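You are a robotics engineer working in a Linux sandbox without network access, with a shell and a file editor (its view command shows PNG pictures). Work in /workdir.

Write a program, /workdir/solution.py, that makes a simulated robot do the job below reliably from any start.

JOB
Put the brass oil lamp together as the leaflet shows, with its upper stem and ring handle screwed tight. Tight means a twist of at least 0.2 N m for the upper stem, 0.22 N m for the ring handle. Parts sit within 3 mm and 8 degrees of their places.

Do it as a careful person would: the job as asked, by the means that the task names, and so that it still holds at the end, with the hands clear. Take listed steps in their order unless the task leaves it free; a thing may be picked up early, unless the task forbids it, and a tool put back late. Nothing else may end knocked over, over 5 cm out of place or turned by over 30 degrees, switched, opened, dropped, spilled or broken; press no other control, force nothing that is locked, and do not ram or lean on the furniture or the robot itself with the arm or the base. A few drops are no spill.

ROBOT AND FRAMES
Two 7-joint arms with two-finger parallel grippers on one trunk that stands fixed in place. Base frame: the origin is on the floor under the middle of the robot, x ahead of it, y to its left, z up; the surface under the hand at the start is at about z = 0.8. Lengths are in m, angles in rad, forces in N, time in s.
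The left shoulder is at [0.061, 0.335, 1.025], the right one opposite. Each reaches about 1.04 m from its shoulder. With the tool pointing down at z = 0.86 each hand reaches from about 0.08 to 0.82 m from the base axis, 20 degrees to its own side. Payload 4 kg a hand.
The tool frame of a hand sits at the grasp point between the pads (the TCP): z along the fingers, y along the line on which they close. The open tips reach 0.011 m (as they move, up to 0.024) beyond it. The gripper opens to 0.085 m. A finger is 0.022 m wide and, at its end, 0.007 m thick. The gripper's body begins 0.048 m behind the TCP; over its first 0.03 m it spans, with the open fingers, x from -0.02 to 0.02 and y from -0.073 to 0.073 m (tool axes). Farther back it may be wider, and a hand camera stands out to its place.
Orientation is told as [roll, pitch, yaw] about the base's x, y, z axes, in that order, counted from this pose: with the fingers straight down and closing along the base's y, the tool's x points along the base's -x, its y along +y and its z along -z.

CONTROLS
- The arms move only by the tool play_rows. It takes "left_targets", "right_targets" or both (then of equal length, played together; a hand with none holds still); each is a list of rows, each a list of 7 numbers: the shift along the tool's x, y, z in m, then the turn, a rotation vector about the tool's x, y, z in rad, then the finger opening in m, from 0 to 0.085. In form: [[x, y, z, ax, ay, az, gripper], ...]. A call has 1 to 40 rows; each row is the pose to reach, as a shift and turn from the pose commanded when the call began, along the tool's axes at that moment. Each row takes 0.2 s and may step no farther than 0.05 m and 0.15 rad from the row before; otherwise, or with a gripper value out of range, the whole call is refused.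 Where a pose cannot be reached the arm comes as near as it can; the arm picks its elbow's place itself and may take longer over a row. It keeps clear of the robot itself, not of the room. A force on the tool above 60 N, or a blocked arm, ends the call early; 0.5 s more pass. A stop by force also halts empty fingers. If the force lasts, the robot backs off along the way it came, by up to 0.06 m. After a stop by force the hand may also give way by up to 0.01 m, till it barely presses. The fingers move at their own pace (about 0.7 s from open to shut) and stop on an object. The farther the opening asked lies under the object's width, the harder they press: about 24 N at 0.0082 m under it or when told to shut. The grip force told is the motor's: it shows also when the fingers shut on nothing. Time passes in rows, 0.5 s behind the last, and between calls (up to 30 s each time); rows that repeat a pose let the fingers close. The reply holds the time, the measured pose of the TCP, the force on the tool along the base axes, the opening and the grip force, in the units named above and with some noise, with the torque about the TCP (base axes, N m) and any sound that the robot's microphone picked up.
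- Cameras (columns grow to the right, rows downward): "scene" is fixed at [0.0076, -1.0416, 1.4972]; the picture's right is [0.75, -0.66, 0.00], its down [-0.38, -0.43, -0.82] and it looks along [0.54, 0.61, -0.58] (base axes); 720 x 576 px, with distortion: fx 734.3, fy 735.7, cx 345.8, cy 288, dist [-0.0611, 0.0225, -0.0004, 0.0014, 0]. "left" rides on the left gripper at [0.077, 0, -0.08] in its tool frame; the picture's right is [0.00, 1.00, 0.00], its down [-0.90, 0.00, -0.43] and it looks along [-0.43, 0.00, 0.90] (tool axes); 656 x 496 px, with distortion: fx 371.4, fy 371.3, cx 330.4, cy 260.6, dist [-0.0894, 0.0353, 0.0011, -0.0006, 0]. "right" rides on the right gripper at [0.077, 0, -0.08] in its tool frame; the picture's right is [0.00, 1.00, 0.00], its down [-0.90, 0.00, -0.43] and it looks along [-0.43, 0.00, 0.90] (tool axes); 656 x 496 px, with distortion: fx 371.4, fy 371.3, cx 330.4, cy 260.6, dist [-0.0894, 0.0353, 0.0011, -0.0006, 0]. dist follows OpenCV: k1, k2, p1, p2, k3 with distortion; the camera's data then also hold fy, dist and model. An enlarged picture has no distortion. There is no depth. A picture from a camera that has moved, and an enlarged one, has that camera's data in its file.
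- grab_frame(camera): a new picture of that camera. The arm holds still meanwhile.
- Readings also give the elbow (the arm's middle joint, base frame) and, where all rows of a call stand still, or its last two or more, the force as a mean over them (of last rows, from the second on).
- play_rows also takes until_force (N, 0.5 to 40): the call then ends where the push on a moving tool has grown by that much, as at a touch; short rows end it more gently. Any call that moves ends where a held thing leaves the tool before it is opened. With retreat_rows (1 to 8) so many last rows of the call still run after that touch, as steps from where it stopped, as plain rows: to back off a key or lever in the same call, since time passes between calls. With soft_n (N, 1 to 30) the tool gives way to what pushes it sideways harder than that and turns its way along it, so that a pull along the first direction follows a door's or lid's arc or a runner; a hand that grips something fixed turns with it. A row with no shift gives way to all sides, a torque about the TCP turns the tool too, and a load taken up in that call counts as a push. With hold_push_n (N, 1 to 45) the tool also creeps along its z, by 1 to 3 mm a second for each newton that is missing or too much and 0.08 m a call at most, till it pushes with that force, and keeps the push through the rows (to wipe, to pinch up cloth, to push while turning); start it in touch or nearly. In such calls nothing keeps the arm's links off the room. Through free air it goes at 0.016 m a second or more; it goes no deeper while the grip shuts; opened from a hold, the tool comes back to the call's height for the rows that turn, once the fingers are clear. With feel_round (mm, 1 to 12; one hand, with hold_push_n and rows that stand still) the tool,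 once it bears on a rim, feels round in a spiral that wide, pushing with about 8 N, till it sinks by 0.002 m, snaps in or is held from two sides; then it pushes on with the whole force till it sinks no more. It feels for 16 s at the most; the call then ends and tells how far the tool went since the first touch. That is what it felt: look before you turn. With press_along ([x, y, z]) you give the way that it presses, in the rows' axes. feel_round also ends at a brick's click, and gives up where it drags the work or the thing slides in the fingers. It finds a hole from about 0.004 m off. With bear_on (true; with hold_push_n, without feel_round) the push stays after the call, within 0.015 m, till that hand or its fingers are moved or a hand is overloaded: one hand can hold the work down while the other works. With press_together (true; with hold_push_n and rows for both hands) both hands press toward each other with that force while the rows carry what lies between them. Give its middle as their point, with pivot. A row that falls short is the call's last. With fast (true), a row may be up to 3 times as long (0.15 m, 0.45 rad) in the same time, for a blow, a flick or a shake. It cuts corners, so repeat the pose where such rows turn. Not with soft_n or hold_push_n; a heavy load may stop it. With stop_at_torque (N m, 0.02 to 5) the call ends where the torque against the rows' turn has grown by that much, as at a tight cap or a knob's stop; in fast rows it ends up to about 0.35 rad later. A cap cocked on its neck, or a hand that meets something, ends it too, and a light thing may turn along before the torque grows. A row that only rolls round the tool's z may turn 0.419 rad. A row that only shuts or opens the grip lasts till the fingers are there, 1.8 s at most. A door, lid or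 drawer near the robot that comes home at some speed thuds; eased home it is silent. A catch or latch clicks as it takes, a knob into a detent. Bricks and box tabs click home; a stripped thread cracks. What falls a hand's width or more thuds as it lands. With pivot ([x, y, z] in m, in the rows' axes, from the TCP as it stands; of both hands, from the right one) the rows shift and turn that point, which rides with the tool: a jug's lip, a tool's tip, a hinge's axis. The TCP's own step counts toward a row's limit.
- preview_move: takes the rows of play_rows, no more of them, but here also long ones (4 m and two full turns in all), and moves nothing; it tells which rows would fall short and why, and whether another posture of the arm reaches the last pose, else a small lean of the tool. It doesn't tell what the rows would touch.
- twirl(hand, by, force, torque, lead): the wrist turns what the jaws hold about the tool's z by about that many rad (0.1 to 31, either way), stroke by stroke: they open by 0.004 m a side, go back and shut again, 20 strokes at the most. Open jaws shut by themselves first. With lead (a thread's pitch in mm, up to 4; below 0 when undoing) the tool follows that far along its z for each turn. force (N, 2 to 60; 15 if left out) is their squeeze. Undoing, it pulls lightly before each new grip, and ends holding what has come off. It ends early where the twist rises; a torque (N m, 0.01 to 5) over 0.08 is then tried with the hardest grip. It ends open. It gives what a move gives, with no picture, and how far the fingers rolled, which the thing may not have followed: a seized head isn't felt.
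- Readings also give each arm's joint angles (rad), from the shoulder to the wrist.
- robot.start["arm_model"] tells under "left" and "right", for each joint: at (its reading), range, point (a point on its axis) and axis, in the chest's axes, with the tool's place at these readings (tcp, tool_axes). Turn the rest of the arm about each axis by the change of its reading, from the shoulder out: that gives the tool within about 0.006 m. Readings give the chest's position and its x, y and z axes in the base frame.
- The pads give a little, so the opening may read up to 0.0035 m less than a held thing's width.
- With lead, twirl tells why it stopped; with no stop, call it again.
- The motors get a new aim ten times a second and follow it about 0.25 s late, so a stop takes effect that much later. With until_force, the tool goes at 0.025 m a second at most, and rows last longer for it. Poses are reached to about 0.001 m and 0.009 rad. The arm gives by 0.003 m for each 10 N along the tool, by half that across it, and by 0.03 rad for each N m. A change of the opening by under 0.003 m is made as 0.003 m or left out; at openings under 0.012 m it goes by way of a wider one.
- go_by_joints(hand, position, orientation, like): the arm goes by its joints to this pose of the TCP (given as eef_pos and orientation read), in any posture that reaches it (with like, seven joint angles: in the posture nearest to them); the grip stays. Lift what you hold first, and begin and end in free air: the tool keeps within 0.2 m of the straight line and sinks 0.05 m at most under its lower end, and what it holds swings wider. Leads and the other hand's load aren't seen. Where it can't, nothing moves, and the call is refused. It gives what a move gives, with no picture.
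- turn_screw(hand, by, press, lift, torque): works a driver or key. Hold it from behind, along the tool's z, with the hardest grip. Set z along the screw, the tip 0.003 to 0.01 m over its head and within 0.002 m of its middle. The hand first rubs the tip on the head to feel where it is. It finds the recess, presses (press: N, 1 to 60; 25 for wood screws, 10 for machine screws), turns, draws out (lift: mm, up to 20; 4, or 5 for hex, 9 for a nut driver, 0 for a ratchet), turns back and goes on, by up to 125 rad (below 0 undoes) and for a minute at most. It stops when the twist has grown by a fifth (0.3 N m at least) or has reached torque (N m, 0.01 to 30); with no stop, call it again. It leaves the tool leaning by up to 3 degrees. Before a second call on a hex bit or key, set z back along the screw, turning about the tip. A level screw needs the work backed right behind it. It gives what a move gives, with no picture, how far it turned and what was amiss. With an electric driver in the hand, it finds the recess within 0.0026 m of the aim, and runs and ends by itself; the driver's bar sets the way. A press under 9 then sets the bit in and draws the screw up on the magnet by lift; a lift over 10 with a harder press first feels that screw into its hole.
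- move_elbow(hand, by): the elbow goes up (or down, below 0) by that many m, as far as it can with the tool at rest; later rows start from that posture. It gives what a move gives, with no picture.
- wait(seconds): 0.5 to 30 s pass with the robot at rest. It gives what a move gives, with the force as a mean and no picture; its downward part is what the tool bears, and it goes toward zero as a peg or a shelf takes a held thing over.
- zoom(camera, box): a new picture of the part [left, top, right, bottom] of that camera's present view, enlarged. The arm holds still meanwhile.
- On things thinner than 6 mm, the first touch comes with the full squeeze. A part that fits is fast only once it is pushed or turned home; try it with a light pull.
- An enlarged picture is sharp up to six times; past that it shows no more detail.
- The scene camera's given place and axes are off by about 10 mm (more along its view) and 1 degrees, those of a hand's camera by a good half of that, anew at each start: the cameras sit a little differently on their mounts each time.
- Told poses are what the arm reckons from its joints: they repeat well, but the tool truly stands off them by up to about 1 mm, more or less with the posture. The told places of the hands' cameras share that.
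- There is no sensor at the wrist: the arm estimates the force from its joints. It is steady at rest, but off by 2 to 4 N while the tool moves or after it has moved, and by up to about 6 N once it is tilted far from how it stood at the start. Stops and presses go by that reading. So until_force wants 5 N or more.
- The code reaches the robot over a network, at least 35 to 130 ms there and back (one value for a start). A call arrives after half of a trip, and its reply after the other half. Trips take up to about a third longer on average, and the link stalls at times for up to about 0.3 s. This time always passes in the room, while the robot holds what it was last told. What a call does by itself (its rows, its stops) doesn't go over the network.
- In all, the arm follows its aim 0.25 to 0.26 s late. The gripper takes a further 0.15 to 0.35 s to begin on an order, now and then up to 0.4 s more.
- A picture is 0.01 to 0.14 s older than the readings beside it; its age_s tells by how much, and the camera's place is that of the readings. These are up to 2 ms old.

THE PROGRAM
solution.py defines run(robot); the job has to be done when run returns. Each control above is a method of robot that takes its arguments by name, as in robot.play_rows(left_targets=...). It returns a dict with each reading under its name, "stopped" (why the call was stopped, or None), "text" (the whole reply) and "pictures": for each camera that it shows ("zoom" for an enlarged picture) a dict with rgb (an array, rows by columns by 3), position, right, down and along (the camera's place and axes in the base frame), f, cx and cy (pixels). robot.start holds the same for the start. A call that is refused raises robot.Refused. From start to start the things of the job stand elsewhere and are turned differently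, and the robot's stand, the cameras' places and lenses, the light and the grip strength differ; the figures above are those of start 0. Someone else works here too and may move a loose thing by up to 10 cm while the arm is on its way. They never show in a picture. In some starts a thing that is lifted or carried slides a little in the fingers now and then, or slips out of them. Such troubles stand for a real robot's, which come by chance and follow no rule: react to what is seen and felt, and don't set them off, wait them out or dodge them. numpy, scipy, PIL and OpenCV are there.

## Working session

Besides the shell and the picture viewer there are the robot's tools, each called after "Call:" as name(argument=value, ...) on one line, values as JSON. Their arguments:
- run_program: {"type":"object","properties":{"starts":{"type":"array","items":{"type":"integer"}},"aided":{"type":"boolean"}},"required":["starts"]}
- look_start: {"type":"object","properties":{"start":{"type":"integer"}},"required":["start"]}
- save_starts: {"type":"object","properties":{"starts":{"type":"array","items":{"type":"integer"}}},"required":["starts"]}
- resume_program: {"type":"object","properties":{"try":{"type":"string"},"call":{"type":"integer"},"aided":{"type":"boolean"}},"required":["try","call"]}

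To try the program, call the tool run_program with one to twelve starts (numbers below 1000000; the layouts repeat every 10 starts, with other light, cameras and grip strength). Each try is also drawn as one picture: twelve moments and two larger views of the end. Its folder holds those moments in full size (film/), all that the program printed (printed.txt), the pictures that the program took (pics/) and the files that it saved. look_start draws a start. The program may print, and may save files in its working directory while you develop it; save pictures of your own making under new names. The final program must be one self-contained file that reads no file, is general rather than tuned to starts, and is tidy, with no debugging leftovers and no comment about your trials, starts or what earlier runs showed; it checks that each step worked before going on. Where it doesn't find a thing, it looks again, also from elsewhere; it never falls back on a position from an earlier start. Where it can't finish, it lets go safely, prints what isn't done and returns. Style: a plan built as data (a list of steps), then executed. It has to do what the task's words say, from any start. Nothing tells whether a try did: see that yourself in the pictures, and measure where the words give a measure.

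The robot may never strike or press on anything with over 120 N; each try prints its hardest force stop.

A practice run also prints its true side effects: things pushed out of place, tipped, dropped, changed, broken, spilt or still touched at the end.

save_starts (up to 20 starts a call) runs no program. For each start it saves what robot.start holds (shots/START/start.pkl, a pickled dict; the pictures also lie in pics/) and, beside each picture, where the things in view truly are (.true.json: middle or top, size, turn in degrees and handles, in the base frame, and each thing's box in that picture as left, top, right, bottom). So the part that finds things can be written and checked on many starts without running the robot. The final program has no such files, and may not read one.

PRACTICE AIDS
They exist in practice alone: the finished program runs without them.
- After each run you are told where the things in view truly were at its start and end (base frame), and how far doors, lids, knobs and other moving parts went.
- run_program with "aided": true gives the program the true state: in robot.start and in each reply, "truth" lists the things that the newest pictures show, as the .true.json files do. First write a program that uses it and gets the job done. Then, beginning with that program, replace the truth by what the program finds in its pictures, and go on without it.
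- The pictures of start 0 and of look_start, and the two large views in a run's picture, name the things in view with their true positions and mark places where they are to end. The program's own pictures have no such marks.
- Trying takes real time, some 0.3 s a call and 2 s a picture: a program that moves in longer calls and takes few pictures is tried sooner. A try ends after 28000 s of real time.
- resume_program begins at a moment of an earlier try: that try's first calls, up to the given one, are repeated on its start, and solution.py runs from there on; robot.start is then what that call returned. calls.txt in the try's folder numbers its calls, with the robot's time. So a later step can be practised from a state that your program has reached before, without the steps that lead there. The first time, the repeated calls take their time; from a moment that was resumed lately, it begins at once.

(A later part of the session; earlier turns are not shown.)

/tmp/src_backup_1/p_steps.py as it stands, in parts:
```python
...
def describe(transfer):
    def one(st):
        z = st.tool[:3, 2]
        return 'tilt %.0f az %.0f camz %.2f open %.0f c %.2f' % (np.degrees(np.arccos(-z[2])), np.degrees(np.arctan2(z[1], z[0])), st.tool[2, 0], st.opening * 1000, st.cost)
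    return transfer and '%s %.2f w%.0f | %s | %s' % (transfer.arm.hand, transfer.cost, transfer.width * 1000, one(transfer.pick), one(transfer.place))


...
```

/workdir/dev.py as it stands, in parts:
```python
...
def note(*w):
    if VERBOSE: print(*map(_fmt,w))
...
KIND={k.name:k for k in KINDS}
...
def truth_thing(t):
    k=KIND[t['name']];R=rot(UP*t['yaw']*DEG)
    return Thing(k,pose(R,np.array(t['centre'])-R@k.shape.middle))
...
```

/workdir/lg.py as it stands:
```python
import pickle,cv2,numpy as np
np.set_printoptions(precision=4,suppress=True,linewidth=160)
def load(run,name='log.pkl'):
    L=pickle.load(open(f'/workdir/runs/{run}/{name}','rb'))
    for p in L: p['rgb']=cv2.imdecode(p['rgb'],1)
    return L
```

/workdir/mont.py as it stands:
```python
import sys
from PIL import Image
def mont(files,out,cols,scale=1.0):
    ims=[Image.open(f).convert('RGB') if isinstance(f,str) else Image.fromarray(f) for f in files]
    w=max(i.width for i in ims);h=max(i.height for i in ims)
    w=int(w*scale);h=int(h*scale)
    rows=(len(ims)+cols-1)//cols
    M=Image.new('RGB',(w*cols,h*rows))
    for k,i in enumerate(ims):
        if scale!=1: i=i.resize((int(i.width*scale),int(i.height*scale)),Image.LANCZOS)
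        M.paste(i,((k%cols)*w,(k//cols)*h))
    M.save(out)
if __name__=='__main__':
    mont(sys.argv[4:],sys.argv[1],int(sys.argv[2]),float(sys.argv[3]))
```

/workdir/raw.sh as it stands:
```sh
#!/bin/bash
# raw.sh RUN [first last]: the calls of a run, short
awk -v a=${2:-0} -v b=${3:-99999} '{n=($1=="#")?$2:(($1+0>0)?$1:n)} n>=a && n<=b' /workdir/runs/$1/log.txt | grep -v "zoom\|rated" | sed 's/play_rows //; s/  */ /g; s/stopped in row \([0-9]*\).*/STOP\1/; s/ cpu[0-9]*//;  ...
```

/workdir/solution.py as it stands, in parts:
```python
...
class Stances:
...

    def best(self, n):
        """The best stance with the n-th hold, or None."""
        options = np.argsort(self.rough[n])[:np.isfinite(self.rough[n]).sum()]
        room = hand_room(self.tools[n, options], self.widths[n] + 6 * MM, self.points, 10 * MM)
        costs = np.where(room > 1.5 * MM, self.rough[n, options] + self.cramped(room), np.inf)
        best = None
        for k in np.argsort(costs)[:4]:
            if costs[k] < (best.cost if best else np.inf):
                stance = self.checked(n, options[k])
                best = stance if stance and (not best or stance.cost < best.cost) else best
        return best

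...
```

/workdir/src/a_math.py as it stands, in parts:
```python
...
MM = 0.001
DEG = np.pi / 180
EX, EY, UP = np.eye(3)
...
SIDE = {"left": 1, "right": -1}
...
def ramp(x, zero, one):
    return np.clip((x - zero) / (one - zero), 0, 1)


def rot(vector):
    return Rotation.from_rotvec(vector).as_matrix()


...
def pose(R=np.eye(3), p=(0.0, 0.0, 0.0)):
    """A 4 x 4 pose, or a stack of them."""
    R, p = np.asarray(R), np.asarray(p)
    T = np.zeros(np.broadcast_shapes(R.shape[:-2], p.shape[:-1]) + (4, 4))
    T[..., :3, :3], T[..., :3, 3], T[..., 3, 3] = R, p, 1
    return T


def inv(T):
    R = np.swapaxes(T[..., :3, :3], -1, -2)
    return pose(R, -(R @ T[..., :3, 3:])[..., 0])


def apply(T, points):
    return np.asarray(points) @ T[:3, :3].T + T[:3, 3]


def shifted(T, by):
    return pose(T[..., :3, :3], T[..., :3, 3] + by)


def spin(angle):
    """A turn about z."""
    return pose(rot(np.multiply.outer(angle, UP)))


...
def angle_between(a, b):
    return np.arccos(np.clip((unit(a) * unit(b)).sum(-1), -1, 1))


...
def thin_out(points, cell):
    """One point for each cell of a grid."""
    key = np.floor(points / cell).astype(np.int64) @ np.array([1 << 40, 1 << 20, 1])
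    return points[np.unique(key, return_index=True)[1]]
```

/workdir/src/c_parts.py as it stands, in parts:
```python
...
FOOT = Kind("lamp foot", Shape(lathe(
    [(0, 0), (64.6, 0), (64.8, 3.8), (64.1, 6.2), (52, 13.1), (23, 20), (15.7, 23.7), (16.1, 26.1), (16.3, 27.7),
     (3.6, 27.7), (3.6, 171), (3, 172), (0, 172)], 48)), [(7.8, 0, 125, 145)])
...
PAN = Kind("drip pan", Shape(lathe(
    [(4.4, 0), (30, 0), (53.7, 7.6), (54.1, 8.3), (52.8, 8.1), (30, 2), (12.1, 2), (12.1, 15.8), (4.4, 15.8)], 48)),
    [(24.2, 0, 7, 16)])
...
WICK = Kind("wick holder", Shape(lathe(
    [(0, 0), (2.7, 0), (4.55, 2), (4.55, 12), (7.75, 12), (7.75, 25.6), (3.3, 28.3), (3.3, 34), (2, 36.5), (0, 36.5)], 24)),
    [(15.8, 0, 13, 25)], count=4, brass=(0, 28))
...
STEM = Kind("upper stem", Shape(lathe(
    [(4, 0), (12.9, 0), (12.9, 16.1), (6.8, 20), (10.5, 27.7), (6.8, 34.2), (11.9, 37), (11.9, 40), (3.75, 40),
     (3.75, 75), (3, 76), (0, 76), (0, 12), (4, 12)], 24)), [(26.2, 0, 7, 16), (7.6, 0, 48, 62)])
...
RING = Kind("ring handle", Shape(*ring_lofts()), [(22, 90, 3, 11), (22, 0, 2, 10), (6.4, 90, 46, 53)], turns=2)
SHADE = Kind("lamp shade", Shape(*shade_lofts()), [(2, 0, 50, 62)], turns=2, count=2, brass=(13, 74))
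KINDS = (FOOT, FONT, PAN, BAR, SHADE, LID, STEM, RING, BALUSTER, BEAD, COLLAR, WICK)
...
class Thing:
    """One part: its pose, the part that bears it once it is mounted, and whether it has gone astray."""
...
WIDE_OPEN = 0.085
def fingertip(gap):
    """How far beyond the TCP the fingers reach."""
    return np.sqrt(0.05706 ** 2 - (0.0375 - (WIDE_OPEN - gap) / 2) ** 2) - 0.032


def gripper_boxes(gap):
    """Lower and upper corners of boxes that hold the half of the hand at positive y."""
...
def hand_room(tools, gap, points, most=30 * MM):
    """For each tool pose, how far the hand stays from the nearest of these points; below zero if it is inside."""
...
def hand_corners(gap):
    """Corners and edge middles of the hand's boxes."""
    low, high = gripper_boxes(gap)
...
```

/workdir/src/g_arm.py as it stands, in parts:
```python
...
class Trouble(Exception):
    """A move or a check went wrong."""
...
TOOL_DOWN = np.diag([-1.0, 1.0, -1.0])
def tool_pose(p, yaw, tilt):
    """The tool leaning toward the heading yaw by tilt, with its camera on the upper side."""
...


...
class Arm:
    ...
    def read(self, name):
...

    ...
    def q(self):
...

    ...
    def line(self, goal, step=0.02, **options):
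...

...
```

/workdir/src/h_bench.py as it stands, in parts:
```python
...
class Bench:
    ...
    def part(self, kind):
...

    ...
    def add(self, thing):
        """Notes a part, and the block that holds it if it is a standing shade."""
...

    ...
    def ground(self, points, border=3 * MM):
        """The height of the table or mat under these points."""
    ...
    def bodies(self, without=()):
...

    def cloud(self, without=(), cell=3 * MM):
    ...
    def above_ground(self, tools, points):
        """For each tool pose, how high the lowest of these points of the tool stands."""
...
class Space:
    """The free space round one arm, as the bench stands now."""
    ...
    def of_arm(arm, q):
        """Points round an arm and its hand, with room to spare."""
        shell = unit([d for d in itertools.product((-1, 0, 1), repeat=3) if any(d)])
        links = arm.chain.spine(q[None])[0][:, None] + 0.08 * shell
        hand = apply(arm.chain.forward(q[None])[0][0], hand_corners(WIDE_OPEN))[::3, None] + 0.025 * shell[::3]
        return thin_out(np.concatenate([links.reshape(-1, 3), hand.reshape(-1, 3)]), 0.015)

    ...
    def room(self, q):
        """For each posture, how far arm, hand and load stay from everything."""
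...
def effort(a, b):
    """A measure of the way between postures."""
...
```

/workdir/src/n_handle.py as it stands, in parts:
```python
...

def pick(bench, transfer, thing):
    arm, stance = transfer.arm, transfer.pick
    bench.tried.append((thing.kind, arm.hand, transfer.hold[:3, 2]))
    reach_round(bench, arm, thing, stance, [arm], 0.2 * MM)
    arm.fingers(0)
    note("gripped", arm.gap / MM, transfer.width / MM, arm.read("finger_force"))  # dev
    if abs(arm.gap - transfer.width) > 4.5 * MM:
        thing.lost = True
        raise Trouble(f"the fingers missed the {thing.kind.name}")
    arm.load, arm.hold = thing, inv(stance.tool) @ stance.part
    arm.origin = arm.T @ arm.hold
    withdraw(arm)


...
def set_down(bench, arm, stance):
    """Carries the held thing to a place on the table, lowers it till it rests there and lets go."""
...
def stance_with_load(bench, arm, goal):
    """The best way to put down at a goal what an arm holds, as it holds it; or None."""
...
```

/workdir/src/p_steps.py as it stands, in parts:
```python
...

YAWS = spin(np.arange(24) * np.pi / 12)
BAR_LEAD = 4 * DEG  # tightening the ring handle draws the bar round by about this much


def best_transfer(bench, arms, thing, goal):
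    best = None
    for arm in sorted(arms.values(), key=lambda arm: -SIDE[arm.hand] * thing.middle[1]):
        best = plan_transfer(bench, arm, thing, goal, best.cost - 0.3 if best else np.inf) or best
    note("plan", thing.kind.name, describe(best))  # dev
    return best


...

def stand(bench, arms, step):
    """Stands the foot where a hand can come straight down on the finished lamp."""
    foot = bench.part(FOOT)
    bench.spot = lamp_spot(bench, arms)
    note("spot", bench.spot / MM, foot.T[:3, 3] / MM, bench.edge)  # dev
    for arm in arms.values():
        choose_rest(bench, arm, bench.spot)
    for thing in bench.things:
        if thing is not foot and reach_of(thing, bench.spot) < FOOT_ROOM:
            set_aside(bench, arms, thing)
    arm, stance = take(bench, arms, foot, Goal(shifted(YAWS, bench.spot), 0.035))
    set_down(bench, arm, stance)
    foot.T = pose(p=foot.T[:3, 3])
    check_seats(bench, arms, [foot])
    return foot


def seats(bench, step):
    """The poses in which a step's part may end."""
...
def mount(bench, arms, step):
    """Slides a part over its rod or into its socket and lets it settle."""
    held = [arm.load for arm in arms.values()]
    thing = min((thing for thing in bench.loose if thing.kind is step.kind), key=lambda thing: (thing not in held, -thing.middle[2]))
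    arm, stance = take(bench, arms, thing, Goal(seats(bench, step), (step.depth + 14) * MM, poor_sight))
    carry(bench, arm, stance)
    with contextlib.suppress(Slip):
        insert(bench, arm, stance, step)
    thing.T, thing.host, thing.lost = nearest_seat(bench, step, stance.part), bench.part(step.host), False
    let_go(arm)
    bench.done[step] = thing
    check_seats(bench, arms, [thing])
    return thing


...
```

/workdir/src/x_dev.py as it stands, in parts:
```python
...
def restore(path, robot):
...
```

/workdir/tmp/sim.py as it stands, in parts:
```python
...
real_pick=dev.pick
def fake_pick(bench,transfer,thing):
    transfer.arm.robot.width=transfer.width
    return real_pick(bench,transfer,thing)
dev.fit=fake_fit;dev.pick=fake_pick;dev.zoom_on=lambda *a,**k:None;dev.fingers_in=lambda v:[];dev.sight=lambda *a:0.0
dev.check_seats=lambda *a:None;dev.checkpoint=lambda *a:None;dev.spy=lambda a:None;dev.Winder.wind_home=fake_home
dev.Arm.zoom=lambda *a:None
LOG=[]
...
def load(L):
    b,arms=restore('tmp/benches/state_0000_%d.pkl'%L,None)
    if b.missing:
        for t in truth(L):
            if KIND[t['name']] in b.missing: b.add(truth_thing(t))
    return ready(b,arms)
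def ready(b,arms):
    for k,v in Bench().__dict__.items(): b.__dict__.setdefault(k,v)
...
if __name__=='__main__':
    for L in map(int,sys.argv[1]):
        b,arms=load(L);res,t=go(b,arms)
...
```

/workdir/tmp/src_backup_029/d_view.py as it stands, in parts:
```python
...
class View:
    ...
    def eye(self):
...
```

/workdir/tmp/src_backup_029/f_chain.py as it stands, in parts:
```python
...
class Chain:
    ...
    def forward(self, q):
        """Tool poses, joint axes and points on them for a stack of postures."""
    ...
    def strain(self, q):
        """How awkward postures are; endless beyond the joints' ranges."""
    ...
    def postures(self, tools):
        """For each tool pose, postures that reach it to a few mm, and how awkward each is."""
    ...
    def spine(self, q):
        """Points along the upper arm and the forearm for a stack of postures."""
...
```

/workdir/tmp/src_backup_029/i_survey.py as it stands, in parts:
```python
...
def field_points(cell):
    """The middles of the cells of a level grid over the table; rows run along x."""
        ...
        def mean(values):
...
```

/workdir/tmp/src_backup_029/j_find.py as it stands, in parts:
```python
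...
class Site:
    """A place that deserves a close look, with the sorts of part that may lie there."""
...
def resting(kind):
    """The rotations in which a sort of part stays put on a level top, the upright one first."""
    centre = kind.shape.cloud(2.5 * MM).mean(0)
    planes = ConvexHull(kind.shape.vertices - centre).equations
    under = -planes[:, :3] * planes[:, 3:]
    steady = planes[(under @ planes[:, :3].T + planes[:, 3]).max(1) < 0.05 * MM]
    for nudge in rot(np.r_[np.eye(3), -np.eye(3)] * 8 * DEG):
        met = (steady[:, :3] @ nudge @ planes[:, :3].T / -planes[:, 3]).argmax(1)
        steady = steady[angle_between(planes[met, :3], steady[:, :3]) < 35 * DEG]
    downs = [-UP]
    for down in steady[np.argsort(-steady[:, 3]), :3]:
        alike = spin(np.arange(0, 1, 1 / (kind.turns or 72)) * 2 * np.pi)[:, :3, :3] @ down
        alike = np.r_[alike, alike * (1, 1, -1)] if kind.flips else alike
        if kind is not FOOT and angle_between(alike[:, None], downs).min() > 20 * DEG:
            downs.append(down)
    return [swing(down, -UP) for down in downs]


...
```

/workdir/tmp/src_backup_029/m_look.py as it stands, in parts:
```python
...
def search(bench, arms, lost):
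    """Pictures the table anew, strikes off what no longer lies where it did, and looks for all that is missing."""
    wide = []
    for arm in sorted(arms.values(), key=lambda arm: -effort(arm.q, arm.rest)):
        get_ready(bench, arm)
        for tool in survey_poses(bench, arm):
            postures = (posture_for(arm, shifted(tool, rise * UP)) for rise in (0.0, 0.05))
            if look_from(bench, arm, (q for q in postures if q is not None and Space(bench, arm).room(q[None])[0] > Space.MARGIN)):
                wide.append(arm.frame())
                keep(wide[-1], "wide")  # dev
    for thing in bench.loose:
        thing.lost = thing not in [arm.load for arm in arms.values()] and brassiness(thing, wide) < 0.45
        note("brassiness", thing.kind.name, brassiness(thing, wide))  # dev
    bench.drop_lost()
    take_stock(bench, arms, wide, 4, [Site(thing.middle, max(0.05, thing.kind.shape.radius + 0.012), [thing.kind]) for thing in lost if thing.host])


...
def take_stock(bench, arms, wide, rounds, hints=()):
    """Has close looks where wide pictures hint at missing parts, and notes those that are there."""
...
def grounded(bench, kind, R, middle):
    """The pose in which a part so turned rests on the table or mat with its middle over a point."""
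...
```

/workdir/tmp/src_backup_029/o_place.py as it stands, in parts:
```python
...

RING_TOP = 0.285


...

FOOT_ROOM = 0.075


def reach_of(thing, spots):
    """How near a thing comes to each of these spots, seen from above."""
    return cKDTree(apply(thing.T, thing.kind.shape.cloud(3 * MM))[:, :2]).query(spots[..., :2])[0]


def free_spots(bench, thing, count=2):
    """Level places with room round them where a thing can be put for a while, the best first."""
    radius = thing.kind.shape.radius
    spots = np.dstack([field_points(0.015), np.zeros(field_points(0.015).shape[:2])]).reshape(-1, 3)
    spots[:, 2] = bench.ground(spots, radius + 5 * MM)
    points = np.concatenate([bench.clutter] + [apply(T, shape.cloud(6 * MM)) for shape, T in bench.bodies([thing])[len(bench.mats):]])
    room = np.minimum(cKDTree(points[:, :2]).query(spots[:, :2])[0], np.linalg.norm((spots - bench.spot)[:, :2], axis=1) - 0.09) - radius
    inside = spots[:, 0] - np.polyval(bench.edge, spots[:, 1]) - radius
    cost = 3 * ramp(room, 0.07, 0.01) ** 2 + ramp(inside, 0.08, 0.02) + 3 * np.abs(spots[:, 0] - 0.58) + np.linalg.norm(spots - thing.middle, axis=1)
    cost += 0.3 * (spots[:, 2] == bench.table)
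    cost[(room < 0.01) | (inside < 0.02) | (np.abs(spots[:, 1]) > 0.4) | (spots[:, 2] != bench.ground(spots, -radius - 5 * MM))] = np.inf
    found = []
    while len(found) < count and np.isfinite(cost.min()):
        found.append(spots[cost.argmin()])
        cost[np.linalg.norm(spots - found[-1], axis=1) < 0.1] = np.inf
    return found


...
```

```bash
cd /workdir && cat > tmp/plot.py <<'E'
from dev import *
def plan_view(b,centre=None,half=0.25,px=420,tools=(),label='',side=False):
    c=np.array([0.68,0,0.8]) if centre is None else np.array(centre)
    im=np.full((px,px,3),255,np.uint8);s=px/2/half
    def uv(P):
        P=np.asarray(P)-c
        return (np.c_[-P[:,1],-P[:,2 if side else 0]]*s+px/2).astype(int)
    if not side:
        for sh,T in b.mats: cv2.fillConvexPoly(im,cv2.convexHull(uv(apply(T,sh.vertices))),(190,210,240))
        cv2.line(im,*map(tuple,uv([[np.polyval(b.edge,y),y,0.8] for y in (-1,1)]).tolist()),(0,0,0))
    C=b.clutter[np.argsort(b.clutter[:,2])]
    for p,z in zip(uv(C).tolist(),C[:,2]):
        g=int(np.clip(200-(z-0.8)*900,0,200));cv2.circle(im,tuple(p),max(1,int(s*.004)),(g,g,g),-1)
    for sh,T in b.bodies()[len(b.mats):]:
        P=apply(T,sh.cloud(1.5*MM));P=P[np.argsort(P[:,2])]
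        for p,z in zip(uv(P).tolist(),P[:,2]): cv2.circle(im,tuple(p),max(1,int(s*.0008)),(int(np.clip(150+(z-.8)*2500,0,255)),int(np.clip(90+(z-.8)*2000,0,220)),0),-1)
    for T,gap in tools:
        lo,hi=gripper_boxes(gap)
        for a,bb in zip(lo,hi):
            for m in (1,-1):
                V=np.array(list(itertools.product(*zip(a,bb))))*(1,m,1)
                cv2.polylines(im,[cv2.convexHull(uv(apply(T,V)))],True,(255,0,0))
    cv2.putText(im,label,(4,16),0,.5,(200,0,0),1)
    return im
E
cat > tmp/p4.py <<'E'
from tmp.sim import *
from tmp.plot import plan_view
ims=[]
for L,k in ((6,PAN),(7,STEM),(9,STEM),(1,RING),(2,STEM),(8,STEM)):
    b,arms=load(L); ims.append(plan_view(b,b.part(k).middle,0.2,label='%d %s'%(L,k.name)))
mont(ims,'tmp/o.png',3,1)
E
python3 -m tmp.p4
```

```text
(no output)
```

View /workdir/tmp/o.png

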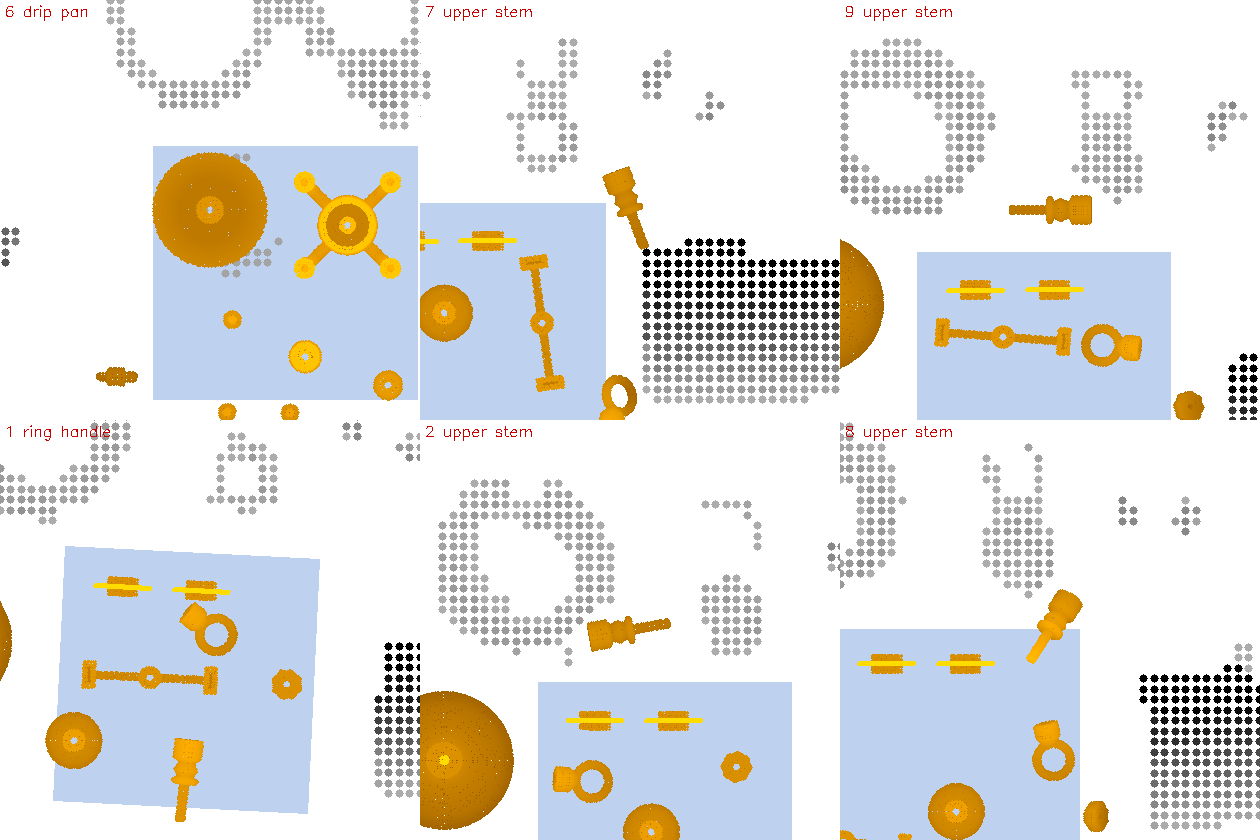

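```bash
cd /workdir && W=330 ./raw.sh 031_start40 762 778 | tail -22; cat > tmp/p5.py <<'E'
from dev import *
b,arms=restore('runs/031_start40/state_0773_trouble.pkl',None)
l,r=arms['left'],arms['right']
def full(a):
    T,_,P=a.chain.forward(a.q[None]);P=P[0][[1,3,5]];P=np.r_[P,T[:,:3,3]]
    return np.concatenate([np.linspace(P[i],P[i+1],20) for i in range(3)])
A,B=full(l),full(r);D=np.linalg.norm(A[:,None]-B,axis=2);i,j=np.unravel_index(D.argmin(),D.shape);print(D.min(),i,j,A[i],B[j],l.T[:3,3],r.T[:3,3], r.T[:3,2])
print(l.chain.limit,l.chain.upper,l.chain.fore,l.chain.hand)
print(Space(b,l).room(l.q[None]))
E
python3 -m tmp.p5
```

```text
773 t1337 l n5 [ 18.19 -0.63 -30. 0. 0. 0. 0. ] -> [ 596.3 -336.5 865.4] F [-1.5 3. -1.7] M [-0.16 -0.09 -0.25] gap 22.7/35 
 TEXT left hand out of reach, approached as far as the arm can: row 3 (row 3: the arm would meet the other arm; short by 0.003 m and 0.0 rad)
# 773 SETBACK mount the ring handle the left arm fell short
# 773 CHECKPOINT trouble
774 t1338 l n1 [ 9.48 0.44 -14.39 0.02 -0.11 -0.05 0. ] -> [ 596.2 -336.3 864.7] F [-1.7 3.1 -1.7] M [-0.15 -0.11 -0.25] gap 22.7/35 
 TEXT left hand out of reach, approached as far as the arm can: row 1 (row 1: the arm would meet the other arm; short by 0.017 m and 0.0 rad)
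# 774 SETBACK mount the ring handle the left arm fell short
# 774 CHECKPOINT trouble
775 t1339 l n1 [ 9.43 0.44 -14.42 0.02 0.06 -0.05 0. ] -> [ 596.2 -336.3 864.9] F [-1.7 3. -1.7] M [-0.16 -0.09 -0.23] gap 22.7/34 
 TEXT left hand out of reach, approached as far as the arm can: row 1 (row 1: the arm would meet the other arm; short by 0.017 m and 0.0 rad)
# 775 SETBACK mount the ring handle the left arm fell short
# 775 CHECKPOINT trouble
776 t1340 l n1 [ 9.46 0.44 -14.4 0.02 -0.06 -0.05 0. ] -> [ 596.2 -336.3 864.9] F [-1.7 3. -1.7] M [-0.18 -0.11 -0.25] gap 22.7/35 
 TEXT left hand out of reach, approached as far as the arm can: row 1 (row 1: the arm would meet the other arm; short by 0.017 m and 0.0 rad)
# 776 SETBACK mount the ring handle the left arm fell short
# 776 CHECKPOINT trouble
777 t1341 l n1 [ 9.46 0.44 -14.4 0.02 -0.06 -0.05 0. ] -> [ 596.2 -336.3 864.9] F [-1.7 3. -1.7] M [-0.18 -0.12 -0.26] gap 22.7/35 
 TEXT left hand out of reach, approached as far as the arm can: row 1 (row 1: the arm would meet the other arm; short by 0.017 m and 0.0 rad)
# 777 SETBACK mount the ring handle the left arm fell short
# 777 CHECKPOINT trouble
778 t1342 l n1 [ 9.46 0.44 -14.4 0.02 -0.06 -0.05 0. ] -> [ 596.2 -336.3 864.9] F [-1.7 3. -1.7] M [-0.18 -0.1 -0.24] gap 22.7/35 
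 TEXT left hand out of reach, approached as far as the arm can: row 1 (row 1: the arm would meet the other arm; short by 0.017 m and 0.0 rad)
0.08007071290372421 39 59 [ 0.4778 -0.2274  1.1293] [ 0.4656 -0.3032  1.1523] [ 0.5963 -0.3368  0.8652] [ 0.4656 -0.3024  1.1523] [ 0.2952  0.7085 -0.641 ]
[[-3.0543  3.0543]
 [-2.1991  2.1991]
 [-3.0543  3.0543]
 [ 0.0349  2.5307]
 [-3.0543  3.0543]
 [-2.042   2.042 ]
 [-3.0543  3.0543]] 0.4207571342738672 0.31430895948513493 0.3095000071560976
[0.018]
```

```bash
cd /workdir && cp -r src tmp/src_backup_035 && cat > src/k_grasp.py <<'E'


# ---------------------------------------------------------------- ways to hold a part

PAD_HALF, PAD_LENGTH = 11 * MM, 37 * MM


@dataclass
class Holds:
    """Tool poses in a part's frame with the widths held and how poor each is; any of turns may be applied to them."""
    poses: np.ndarray
    widths: np.ndarray
    costs: np.ndarray
    turns: np.ndarray

    def __getitem__(self, some):
        return Holds(self.poses[some], self.widths[some], self.costs[some], self.turns)

    def fitting(self, kind):
        """Those with which nothing but the pads comes near the part, the best first."""
        fits, openings = np.zeros(len(self.poses), bool), np.ceil(self.widths / MM) * MM + 3 * MM
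        for opening in np.unique(openings):
            fits[openings == opening] = hand_room(self.poses[openings == opening], opening, kind.shape.cloud(2.5 * MM), 2 * MM) > 1 * MM
        return self[fits][np.argsort(self.costs[fits])]


def look_alikes(kind, steps=24):
    """The turns of a sort of part that make no difference to a grip."""
    count = kind.turns or steps
    turns = spin(np.arange(count) * 2 * np.pi / count)
    return np.r_[turns, turns @ pose(np.diag([1.0, -1.0, -1.0]), UP * kind.height)] if kind.flips else turns


def as_resting(thing):
    """The look-alike of a thing's pose that comes nearest to one of its sort's resting rotations."""
    poses = thing.T @ look_alikes(thing.kind, 360)
    return poses[(poses[:, 2, :3] @ np.array(resting(thing.kind))[:, 2].T).max(1).argmax()]


@functools.cache
def grasps(kind):
    """The holds by a sort of part's listed grips, from all sides."""
    rows, offsets = [], MM * np.array(list(itertools.product((-8, -5, -2.5, 0, 2.5, 5, 8), (2, 3.5, 5.5, 8, 13))))
    for (width, closing, low, high), pitch in itertools.product(kind.grips, range(-120, 181, 5)):
        tip, spots = fingertip(width * MM), np.outer(np.linspace(low, high, 5) * MM, UP)
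        middle = pose(rot(UP * (closing - 90) * DEG) @ TOOL_DOWN @ rot(pitch * DEG * EY), spots[2])
        for across, depth in offsets[pitch % 2::2]:
            G = middle @ pose(p=(across, 0, depth - tip))
            x, _, z = apply(inv(G), spots).T
            touch = ramp(np.minimum(PAD_HALF - np.abs(x), tip - z), 0, 4.5 * MM).mean()
            if touch > 0.35:
                rows.append((G, width * MM, 2.5 * (1 - touch) + 10 * abs(across) + 0.25 * min(abs(pitch - 44) * DEG, 1.5)))
    return Holds(*map(np.array, zip(*rows)), look_alikes(kind)).fitting(kind)


def pinches(thing, batches=12, count=1000):
    """Holds from above for a thing as it lies, wherever the two pads meet it squarely; good enough to shift it."""
    chance, T, shape = np.random.default_rng(0), as_resting(thing), thing.kind.shape
    points, found = shape.cloud(max(1.5 * MM, shape.radius / 20)).astype(np.float32), []
    for _ in range(batches):
        yaw, tilt, across, depth = chance.uniform((0, -50 * DEG, -9 * MM, 2 * MM), (2 * np.pi, 70 * DEG, 9 * MM, 12 * MM), (count, 4)).T
        lean = rot(np.outer(chance.normal(0, 7 * DEG, count), EX))
        tips = inv(T) @ tool_pose(apply(T, chance.choice(points, count)), yaw, tilt) @ pose(lean, np.c_[across, 0 * yaw, depth])
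        x, y, z = np.moveaxis((points - tips[:, None, :3, 3].astype(np.float32)) @ tips[:, :3, :3].astype(np.float32), 2, 0)
        margin = np.minimum(PAD_HALF - np.abs(x), np.minimum(-z, PAD_LENGTH + z))
        ends, margins, centres = [], [], []
        for side in (y, -y):
            ends.append(np.where(margin > 0, side, -1).max(1))
            touched = (margin > 0) & (side > ends[-1][:, None] - 0.3 * MM)
            margins.append(np.where(touched, margin, 0).max(1))
            centres.append(np.c_[(x * touched).sum(1), (z * touched).sum(1)] / np.maximum(touched.sum(1), 1)[:, None])
        widths, margins = sum(ends), np.minimum(*margins)
        skew = np.linalg.norm(centres[0] - centres[1], axis=1) / np.maximum(widths, 5 * MM)
        good = (margins > 2 * MM) & (skew < 0.25) & (widths > 3.5 * MM) & (widths < WIDE_OPEN - 6 * MM)
        shift = np.c_[0 * yaw, (ends[0] - ends[1]) / 2, -fingertip(np.clip(widths, 0, WIDE_OPEN))]
        found.append([part[good] for part in (tips @ pose(p=shift), widths, 1.5 + 4 * skew + 2 * ramp(margins, 6 * MM, 2 * MM))])
    return Holds(*map(np.concatenate, zip(*found)), np.eye(4)[None]).fitting(thing.kind)


# ---------------------------------------------------------------- choosing how to take a part and put it down

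BACK_OFF = np.array([8, 18, 30, 45]) * MM
OVER_GROUND, BESIDE_THINGS = 0.8 * MM, 1.5 * MM


@dataclass
class Goal:
    """Poses at which a part is held, how far it goes straight up from them, and a cost for the tool's poses there."""
    poses: np.ndarray
    rise: float
    cost: callable = lambda tools: 0.0


@dataclass
class Stance:
    """How the hand stands at a part: it comes or goes open by way of back, and laden by way of above."""
    cost: float
    tool: np.ndarray
    part: np.ndarray
    opening: float
    back: np.ndarray
    above: np.ndarray
    q_back: np.ndarray
    q_above: np.ndarray


class Stances:
    """All the ways in which one arm can hold a part at a goal."""

    def __init__(self, bench, arm, thing, goal, holds, widths):
        self.bench, self.arm, self.kind, poses = bench, arm, thing.kind, goal.poses
        self.poses, self.rise, self.widths = poses, goal.rise, widths
        self.tools = poses @ holds[:, None]
        middles = (poses @ pose(p=thing.kind.shape.middle))[:, :3, 3]
        lowest = np.array([(tools[:, 2, :3] @ self.corners(n).T).min(1) + tools[:, 2, 3] for n, tools in enumerate(self.tools)])
        free = lowest > bench.ground(middles, -0.015) + OVER_GROUND
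        _, first, group = np.unique(np.c_[holds[:, :3, :3].reshape(-1, 9), widths].round(3) + 0.0, True, True, axis=0)
        reach = np.full((len(first), len(poses)), np.inf)
        np.minimum.at(reach, group.ravel(), np.where(free, 0, np.inf))
        for some in np.array_split(np.argwhere(reach == 0), 1 + reach.size // 2000):
            reach[tuple(some.T)] = self.reaches(self.tools[first[some[:, 0]], some[:, 1]])[1].min(1) if len(some) else 0
        self.rough = np.where(free, reach[group.ravel()] + goal.cost(self.tools), np.inf)
        self.bound = self.rough.min(1)
        points = np.concatenate([bench.cloud([thing]), Space.of_arm(arm.other, arm.other.rest)])
        away = cKDTree(middles).query(points)[0]
        self.points = np.r_[points[away < 0.08], thin_out(points[(away >= 0.08) & (away < 0.45)], 8 * MM)]
        self.tree = cKDTree(self.points)
        self.best = functools.cache(self.search)

    def corners(self, n):
        return hand_corners(round(self.widths[n] + 2 * MM, 3))

    def reaches(self, tools):
        """Postures for tool poses with their costs; an arm is loath to reach across to the other's side."""
        q, low = self.arm.chain.postures(tools)
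        high = self.arm.chain.postures(shifted(tools, UP * self.rise))[1]
        across = ramp(-SIDE[self.arm.hand] * tools[:, 1:2, 3], 0.12, 0.3)
        return q, (low + high) / 2 + 0.08 * effort(q, self.arm.q) + np.where(across < 1, 3 * across, np.inf)

    def search(self, n):
        """The best stance with the n-th hold, or None."""
        options = np.argsort(self.rough[n])[:min(40, np.isfinite(self.rough[n]).sum())]
        clear = self.bench.above_ground(self.tools[n, options], self.corners(n))
        options, clear = options[clear > OVER_GROUND], clear[clear > OVER_GROUND]
        room = hand_room(self.tools[n, options], self.widths[n] + 6 * MM, self.points, 10 * MM)
        costs = np.where(room > BESIDE_THINGS, self.rough[n, options] + ramp(clear, 5 * MM, OVER_GROUND) ** 2, np.inf)
        bounds, best = costs + self.cramped(room), None
        for k in np.argsort(bounds)[:4]:
            if bounds[k] < (best.cost if best else np.inf):
                stance = self.checked(n, options[k], costs[k])
                best = stance if stance and (not best or stance.cost < best.cost) else best
        return best

    @staticmethod
    def cramped(room):
        return ramp(room, 10 * MM, BESIDE_THINGS) ** 2

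    def follow(self, q, tools):
        """The postures along these tool poses if they are easy and free, else None."""
        chain = self.arm.chain
        path = chain.follow(q, tools)
        if path is None or np.isinf(chain.strain(path)).any():
            return None
        return path if self.tree.query(chain.spine(path), distance_upper_bound=0.08)[0].min() > 0.07 else None

    def checked(self, n, k, base_cost):
        tool, width = self.tools[n, k], self.widths[n]
        above = shifted(tool, np.outer(np.linspace(0, self.rise, 2 + int(self.rise / 0.015)), UP))
        laden = hand_room(above, width, self.points, 10 * MM).min()
        (q,), (costs,) = self.reaches(tool[None])
        paths = (self.follow(start, above[[0, len(above) // 2, -1]]) for start in q[np.argsort(costs)[:min(3, np.isfinite(costs).sum())]])
        rising = next((path for path in paths if path is not None), None) if laden > BESIDE_THINGS else None
        if rising is None:
            return None
        own, best = apply(self.poses[k], self.kind.shape.cloud(3 * MM)), None
        ways = [(-tool[:3, 2], 0.0), (UP, 0.1)]
        ways += [(tool[:3, 0], 0.5), (-tool[:3, 0], 0.5)] if self.rise == 0 else []
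        for spare, (way, extra) in itertools.product((18 * MM, 11 * MM, 6 * MM), ways):
            cost = base_cost + extra + 0.7 * ramp(spare, 18 * MM, 6 * MM) ** 2
            if best and cost + self.cramped(laden) >= best.cost:
                continue
            opening, back = min(width + spare, WIDE_OPEN), shifted(tool, np.outer(np.r_[0, BACK_OFF], way))
            room = min(hand_room(back, opening, self.points, 10 * MM).min(), hand_room(back[1:], opening, own, 3 * MM).min() * 4,
                       self.bench.above_ground(back, hand_corners(opening)).min() * 10, laden)
            cost += self.cramped(room)
            leaving = self.follow(rising[0], back[-1:]) if room > BESIDE_THINGS and not (best and cost >= best.cost) else None
            if leaving is not None:
                best = Stance(cost, tool, self.poses[k], opening, back[-1], above[-1], leaving[-1], rising[-1])
        return best


@dataclass
class Transfer:
    cost: float
    arm: Arm
    thing: Thing
    hold: np.ndarray
    width: float
    pick: Stance
    place: Stance


def plan_transfer(bench, arm, thing, holds, goals, beat=np.inf):
    """The best way for one arm to take a thing by one of these holds to one of these goals, or None."""
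    T = as_resting(thing)
    lever = np.cross(T[2, :3], thing.kind.shape.cloud(3 * MM).mean(0) - (holds.poses @ pose(p=0.012 * UP))[:, :3, 3])
    costs = holds.costs + np.linalg.norm(lever, axis=1) / 0.05 * (abs(T[2, 2]) < 0.8 or len(holds.turns) == 1)
    for kind, hand, hold in bench.tried:
        alike = (holds.poses[:, :3, :3] * hold[:3, :3]).sum((1, 2)) > 1 + 2 * np.cos(30 * DEG)
        costs = costs + 0.6 * (kind is thing.kind and hand == arm.hand) * alike
    picks, best = Stances(bench, arm, thing, Goal(T @ holds.turns, 0.035), holds.poses, holds.widths), None
    some = np.nonzero(costs + picks.bound < beat)[0]
    for goal in goals if len(some) else ():
        places = Stances(bench, arm, thing, goal, holds.poses[some], holds.widths[some])
        bound = (costs + picks.bound)[some] + places.bound
        for m in np.argsort(bound):
            if bound[m] >= beat:
                break
            n = some[m]
            pick = picks.best(n)
            place = pick and costs[n] + pick.cost + places.bound[m] < beat and places.best(m)
            if place and costs[n] + pick.cost + place.cost < beat:
                best = Transfer(costs[n] + pick.cost + place.cost, arm, thing, holds.poses[n], holds.widths[n], pick, place)
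                beat = 0.9 * best.cost - 0.1
        some = np.array([n for n in some if n not in picks.failed])
    return best
E
python3 - <<'E'
import re
p='/workdir/src/k_grasp.py';s=open(p).read()
s=s.replace("        self.best = functools.cache(self.search)\n","        self.found = {}\n")
s=s.replace('''    def search(self, n):
        """The best stance with the n-th hold, or None."""
''','''    def best(self, n):
        """The best stance with the n-th hold, or None."""
        if n not in self.found:
            self.found[n] = self.search(n)
        return self.found[n]

    def search(self, n):
''')
s=s.replace('''    some = np.nonzero(costs + picks.bound < beat)[0]
    for goal in goals if len(some) else ():
        places''','''    for goal in goals:
        some = [n for n in np.nonzero(costs + picks.bound < beat)[0] if picks.found.get(n, True)]
        if not some:
            break
        places''')
s=s.replace("        some = np.array([n for n in some if n not in picks.failed])\n","")
open(p,'w').write(s)

p='/workdir/src/j_find.py';s=open(p).read()
s=s.replace("            downs.append(down)\n","            downs.append(down if kind.turns else np.array([0, -np.hypot(*down[:2]), down[2]]))\n")
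open(p,'w').write(s)

p='/workdir/src/h_bench.py';s=open(p).read()
s=s.replace("links = arm.chain.spine(q[None])[0][:, None] + 0.08 * shell","links = arm.chain.spine(q[None])[0][:, None] + 0.09 * shell")
s=s.replace("[::3, None] + 0.025 * shell[::3]","[::3, None] + 0.045 * shell[::2]")
open(p,'w').write(s)
E
```

```text
(no output)
```

```bash
cd /workdir && python3 - <<'E'
p='/workdir/src/o_place.py';s=open(p).read()
a=s.index("def free_spots")
s=s[:a]+'''def free_spots(bench, thing, count=4):
    """Level places with room round them where a thing can be put for a while, each with its cost."""
    radius, grid = thing.kind.shape.radius, field_points(0.015).reshape(-1, 2)
    spots = np.c_[grid, bench.ground(np.c_[grid, grid[:, 0]], radius + 3 * MM)]
    points = np.concatenate([bench.clutter] + [apply(T, shape.cloud(6 * MM)) for shape, T in bench.bodies([thing])[len(bench.mats):]])
    room = np.minimum(cKDTree(points[:, :2]).query(grid)[0], np.linalg.norm(grid - bench.spot[:2], axis=1) - FOOT_ROOM - 0.01) - radius
    inside = spots[:, 0] - np.polyval(bench.edge, spots[:, 1]) - radius
    cost = 2 * ramp(room, 0.07, 0.005) ** 2 + ramp(inside, 0.08, 0.02) + 3 * np.abs(spots[:, 0] - 0.58) + np.linalg.norm(spots - thing.middle, axis=1)
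    level = spots[:, 2] == bench.ground(spots, -min(radius + 3 * MM, 0.04))
    cost[(room < 0.005) | (inside < 0.02) | (np.abs(spots[:, 1]) > 0.42) | (spots[:, 0] > 0.8) | ~level] = np.inf
    for _ in range(count):
        if np.isfinite(cost.min()):
            spot = spots[cost.argmin()]
            yield spot, cost.min()
            cost[np.linalg.norm(spots - spot, axis=1) < 0.08] = np.inf


def table_goals(bench, thing):
    """Free places on the table for a thing, with the poses in which it can rest there; the more upright the better."""
    for spot, cost in free_spots(bench, thing):
        lying = [grounded(bench, thing.kind, R, spot) for R in resting(thing.kind)[thing.kind is WICK:]]
        poses = np.concatenate([pose(p=spot) @ YAWS @ pose(p=-spot) @ T for T in lying])
        poses = poses[bench.above_ground(poses, thing.kind.shape.vertices) > -1 * MM]
        yield Goal(poses, 0.03, lambda tools, costs=cost + 2 * angle_between(poses[:, :3, 2], UP): costs)
'''
s=s.replace("RING_TOP = 0.285\n","RING_TOP, FOOT_ROOM = 0.285, 0.075\nYAWS = spin(np.arange(24) * np.pi / 12)\n").replace("FOOT_ROOM = 0.075\n\n\ndef reach_of","def reach_of")
open(p,'w').write(s)

p='/workdir/src/p_steps.py';s=open(p).read()
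s=s.replace("YAWS = spin(np.arange(24) * np.pi / 12)\n","")
a=s.index("def best_transfer");b=s.index("def stand(")
s=s[:a]+'''def best_transfer(bench, arms, thing, holds, goals, best=None):
    """The best way for either arm to take a thing to one of these goals, if it is better than the one given."""
    for arm in sorted(arms.values(), key=lambda arm: -SIDE[arm.hand] * thing.middle[1]):
        best = plan_transfer(bench, arm, thing, holds, goals, best.cost - 0.3 if best else np.inf) or best
    note("plan", thing.kind.name, len(holds.turns), len(goals), describe(best))  # dev
    return best


def put_away(bench, arm):
    """Puts down what an arm holds: where it came from or at a free place."""
    for goal in itertools.chain([Goal(arm.origin[None], 0.035)], table_goals(bench, arm.load)):
        stance = stance_with_load(bench, arm, goal)
        if stance:
            return set_down(bench, arm, stance)
    raise Trouble(f"there is no place to put down the {arm.load.kind.name}")


def set_aside(bench, arms, thing):
    """Moves a thing to a free place, as upright as one grip can get it, and looks how it lies; tells whether there was a way."""
    goals = list(table_goals(bench, thing))
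    transfer = best_transfer(bench, arms, thing, grasps(thing.kind), goals)
    if not transfer or transfer.place.part[2, 2] < 0.9:
        transfer = best_transfer(bench, arms, thing, pinches(thing), goals, transfer)
    if transfer:
        pick(bench, transfer)
        set_down(bench, transfer.arm, transfer.place)
        find_again(bench, arms, thing)
    return bool(transfer)


def take(bench, arms, kind, goal):
    """Gets a part into a hand that can put it at a goal; gives that arm and its stance.

    Where no grip serves, the part is first laid down more handily, or its neighbours are moved away.
    """
    for arm in (arm for arm in arms.values() if arm.load):
        stance = arm.load.kind is kind and stance_with_load(bench, arm, goal)
        if stance:
            return arm, stance
        put_away(bench, arm)
    for _ in range(4):
        things = sorted((thing for thing in bench.loose if thing.kind is kind), key=lambda thing: -thing.middle[2])
        if not things:
            raise Trouble(f"the {kind.name} is not to be seen")
        for thing in things:
            transfer = best_transfer(bench, arms, thing, grasps(kind), [goal])
            if transfer:
                pick(bench, transfer)
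                return transfer.arm, transfer.place
        away = {other: reach_of(other, things[0].middle) for other in bench.loose if other.kind not in (kind, FOOT, SHADE)}
        neighbours = sorted((other for other in away if away[other] < 0.09), key=away.get)
        if not any(set_aside(bench, arms, thing) for thing in things + neighbours):
            break
    raise Trouble(f"there is no way to bring the {kind.name} to its place")


'''+s[b:]
s=s.replace('''    for thing in bench.things:
        if thing is not foot and reach_of(thing, bench.spot) < FOOT_ROOM:
            set_aside(bench, arms, thing)
    arm, stance = take(bench, arms, foot,''','''    for thing in bench.loose:
        if thing is not foot and reach_of(thing, bench.spot) < FOOT_ROOM and not set_aside(bench, arms, thing):
            raise Trouble(f"the {thing.kind.name} cannot be moved out of the foot's way")
    arm, stance = take(bench, arms, FOOT,''')
s=s.replace('''    held = [arm.load for arm in arms.values()]
    thing = min((thing for thing in bench.loose if thing.kind is step.kind), key=lambda thing: (thing not in held, -thing.middle[2]))
    arm, stance = take(bench, arms, thing, Goal(seats(bench, step), (step.depth + 14) * MM, poor_sight))
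''','''    arm, stance = take(bench, arms, step.kind, Goal(seats(bench, step), (step.depth + 14) * MM, poor_sight))
    thing = arm.load
''')
open(p,'w').write(s)

p='/workdir/src/n_handle.py';s=open(p).read()
s=s.replace('''def pick(bench, transfer, thing):
    arm, stance = transfer.arm, transfer.pick
    bench.tried.append((thing.kind, arm.hand, transfer.hold[:3, 2]))
''','''def pick(bench, transfer):
    arm, thing, stance = transfer.arm, transfer.thing, transfer.pick
    bench.tried.append((thing.kind, arm.hand, transfer.hold))
''')
open(p,'w').write(s)

p='/workdir/src/m_look.py';s=open(p).read()
s=s.replace('''    take_stock(bench, arms, wide, 4, [Site(thing.middle, max(0.05, thing.kind.shape.radius + 0.012), [thing.kind]) for thing in lost if thing.host])
''','''    take_stock(bench, arms, wide, 4, [site_of(thing) for thing in lost if thing.host])


def site_of(thing):
    return Site(thing.middle, max(0.05, thing.kind.shape.radius + 0.012), [thing.kind])


def find_again(bench, arms, thing):
    """Looks afresh at a thing that may have rolled or toppled."""
    bench.things.remove(thing)
    take_stock(bench, arms, [], 2, [site_of(thing)])
''')
open(p,'w').write(s)

p='/workdir/tmp/sim.py';s=open(p).read()
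s=s.replace("def fake_pick(bench,transfer,thing):","def fake_pick(bench,transfer):").replace("real_pick(bench,transfer,thing)","real_pick(bench,transfer)")
s=s.replace("dev.Arm.zoom=","dev.find_again=lambda *a:None;dev.Arm.zoom=")
s=s.replace("            if KIND[t['name']] in b.missing: b.add(truth_thing(t))\n","""            if KIND[t['name']] in b.missing:
                b.add(truth_thing(t));b.clutter=b.clutter[cKDTree(apply(b.things[-1].T,b.things[-1].kind.shape.cloud(.004))).query(b.clutter)[0]>.025]
""")
open(p,'w').write(s)
E
cat > tmp/all.sh <<'E'
#!/bin/bash
cd /workdir; export OMP_NUM_THREADS=1 OPENBLAS_NUM_THREADS=1
(python3 -m tmp.sim ${1:-01234} $3 > tmp/a.txt 2>&1 & python3 -m tmp.sim ${2:-56789} $3 > tmp/b.txt 2>&1; wait); cat tmp/a.txt tmp/b.txt
E
chmod +x tmp/all.sh; time python3 -m tmp.p2 >/dev/null; cat > tmp/p2.py <<'E'
from dev import *
for k in KINDS:
    t=time.time();n=len(grasps(k).poses);t1=time.time()
    th=Thing(k,pose(resting(k)[-1]));m=len(pinches(th).poses)
    print(k.name, n, '%.1f'%(t1-t), m,'%.1f'%(time.time()-t1))
E
python3 -m tmp.p2; time tmp/all.sh
```

```text
lamp foot 730 1.1 36 0.7
oil font 352 3.3 305 2.8
drip pan 199 1.7 1 1.0
shade bar 607 0.9 416 0.7
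lamp shade 989 0.6 3184 3.6
font lid 112 0.8 1475 2.8
upper stem 1488 1.4 2023 2.7
ring handle 2418 1.7 2715 2.7
baluster 1037 0.8 4030 4.4
brass bead 1037 0.4 4453 2.2
fluted collar 2074 0.7 1688 1.0
wick holder 989 0.3 2054 0.9
/workdir/src/x_dev.py:71: RuntimeWarning: invalid value encountered in arccos
  return 'tilt %.0f az %.0f camz %.2f open %.0f c %.2f' % (np.degrees(np.arccos(-z[2])), np.degrees(np.arctan2(z[1], z[0])), st.tool[2, 0], st.opening * 1000, st.cost)
0 FAIL mount the ring handle: there is no free way for the arm cpu 140 calls 297 plans 15 setbacks 7
1 ok cpu 53 calls 365 plans 19 setbacks 0
2 ok cpu 63 calls 393 plans 20 setbacks 0
3 ok cpu 120 calls 457 plans 40 setbacks 2
4 ok cpu 83 calls 346 plans 16 setbacks 0
5 ok cpu 93 calls 351 plans 16 setbacks 0
6 ok cpu 65 calls 362 plans 16 setbacks 0
7 FAIL screw the upper stem: there is no free way for the arm cpu 63 calls 202 plans 11 setbacks 7
8 ok cpu 76 calls 352 plans 16 setbacks 0
9 ok cpu 72 calls 381 plans 19 setbacks 0
real	0m1.822s
user	0m1.165s
sys	0m0.686s

real	7m46.560s
user	13m49.459s
sys	0m0.940s
```

```bash
cd /workdir && sed -i 's/np.arccos(-z\[2\])/np.arccos(np.clip(-z[2], -1, 1))/' src/x_dev.py && sed -i 's/    for L in map(int,sys.argv\[1\]):/    dev.checkpoint=lambda name,st: dev._P(open("tmp\/benches\/state_0000_%d%s.pkl"%(L,name),"wb")).dump(st)\n    dev.Recorder=Sim;Sim.count=0\n    for L in map(int,sys.argv[1]):/' tmp/sim.py && tmp/all.sh 03 72 " " | cut -c1-170 | grep -v "wick\|baluster\|bead\|drip\|oil"
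```

```text
0 FAIL mount the ring handle: there is no free way for the arm cpu 163 calls 297 plans 15 setbacks 7
3 ok cpu 120 calls 457 plans 40 setbacks 2
7 FAIL screw the upper stem: there is no free way for the arm cpu 90 calls 202 plans 11 setbacks 7
2 ok cpu 80 calls 393 plans 20 setbacks 0
```

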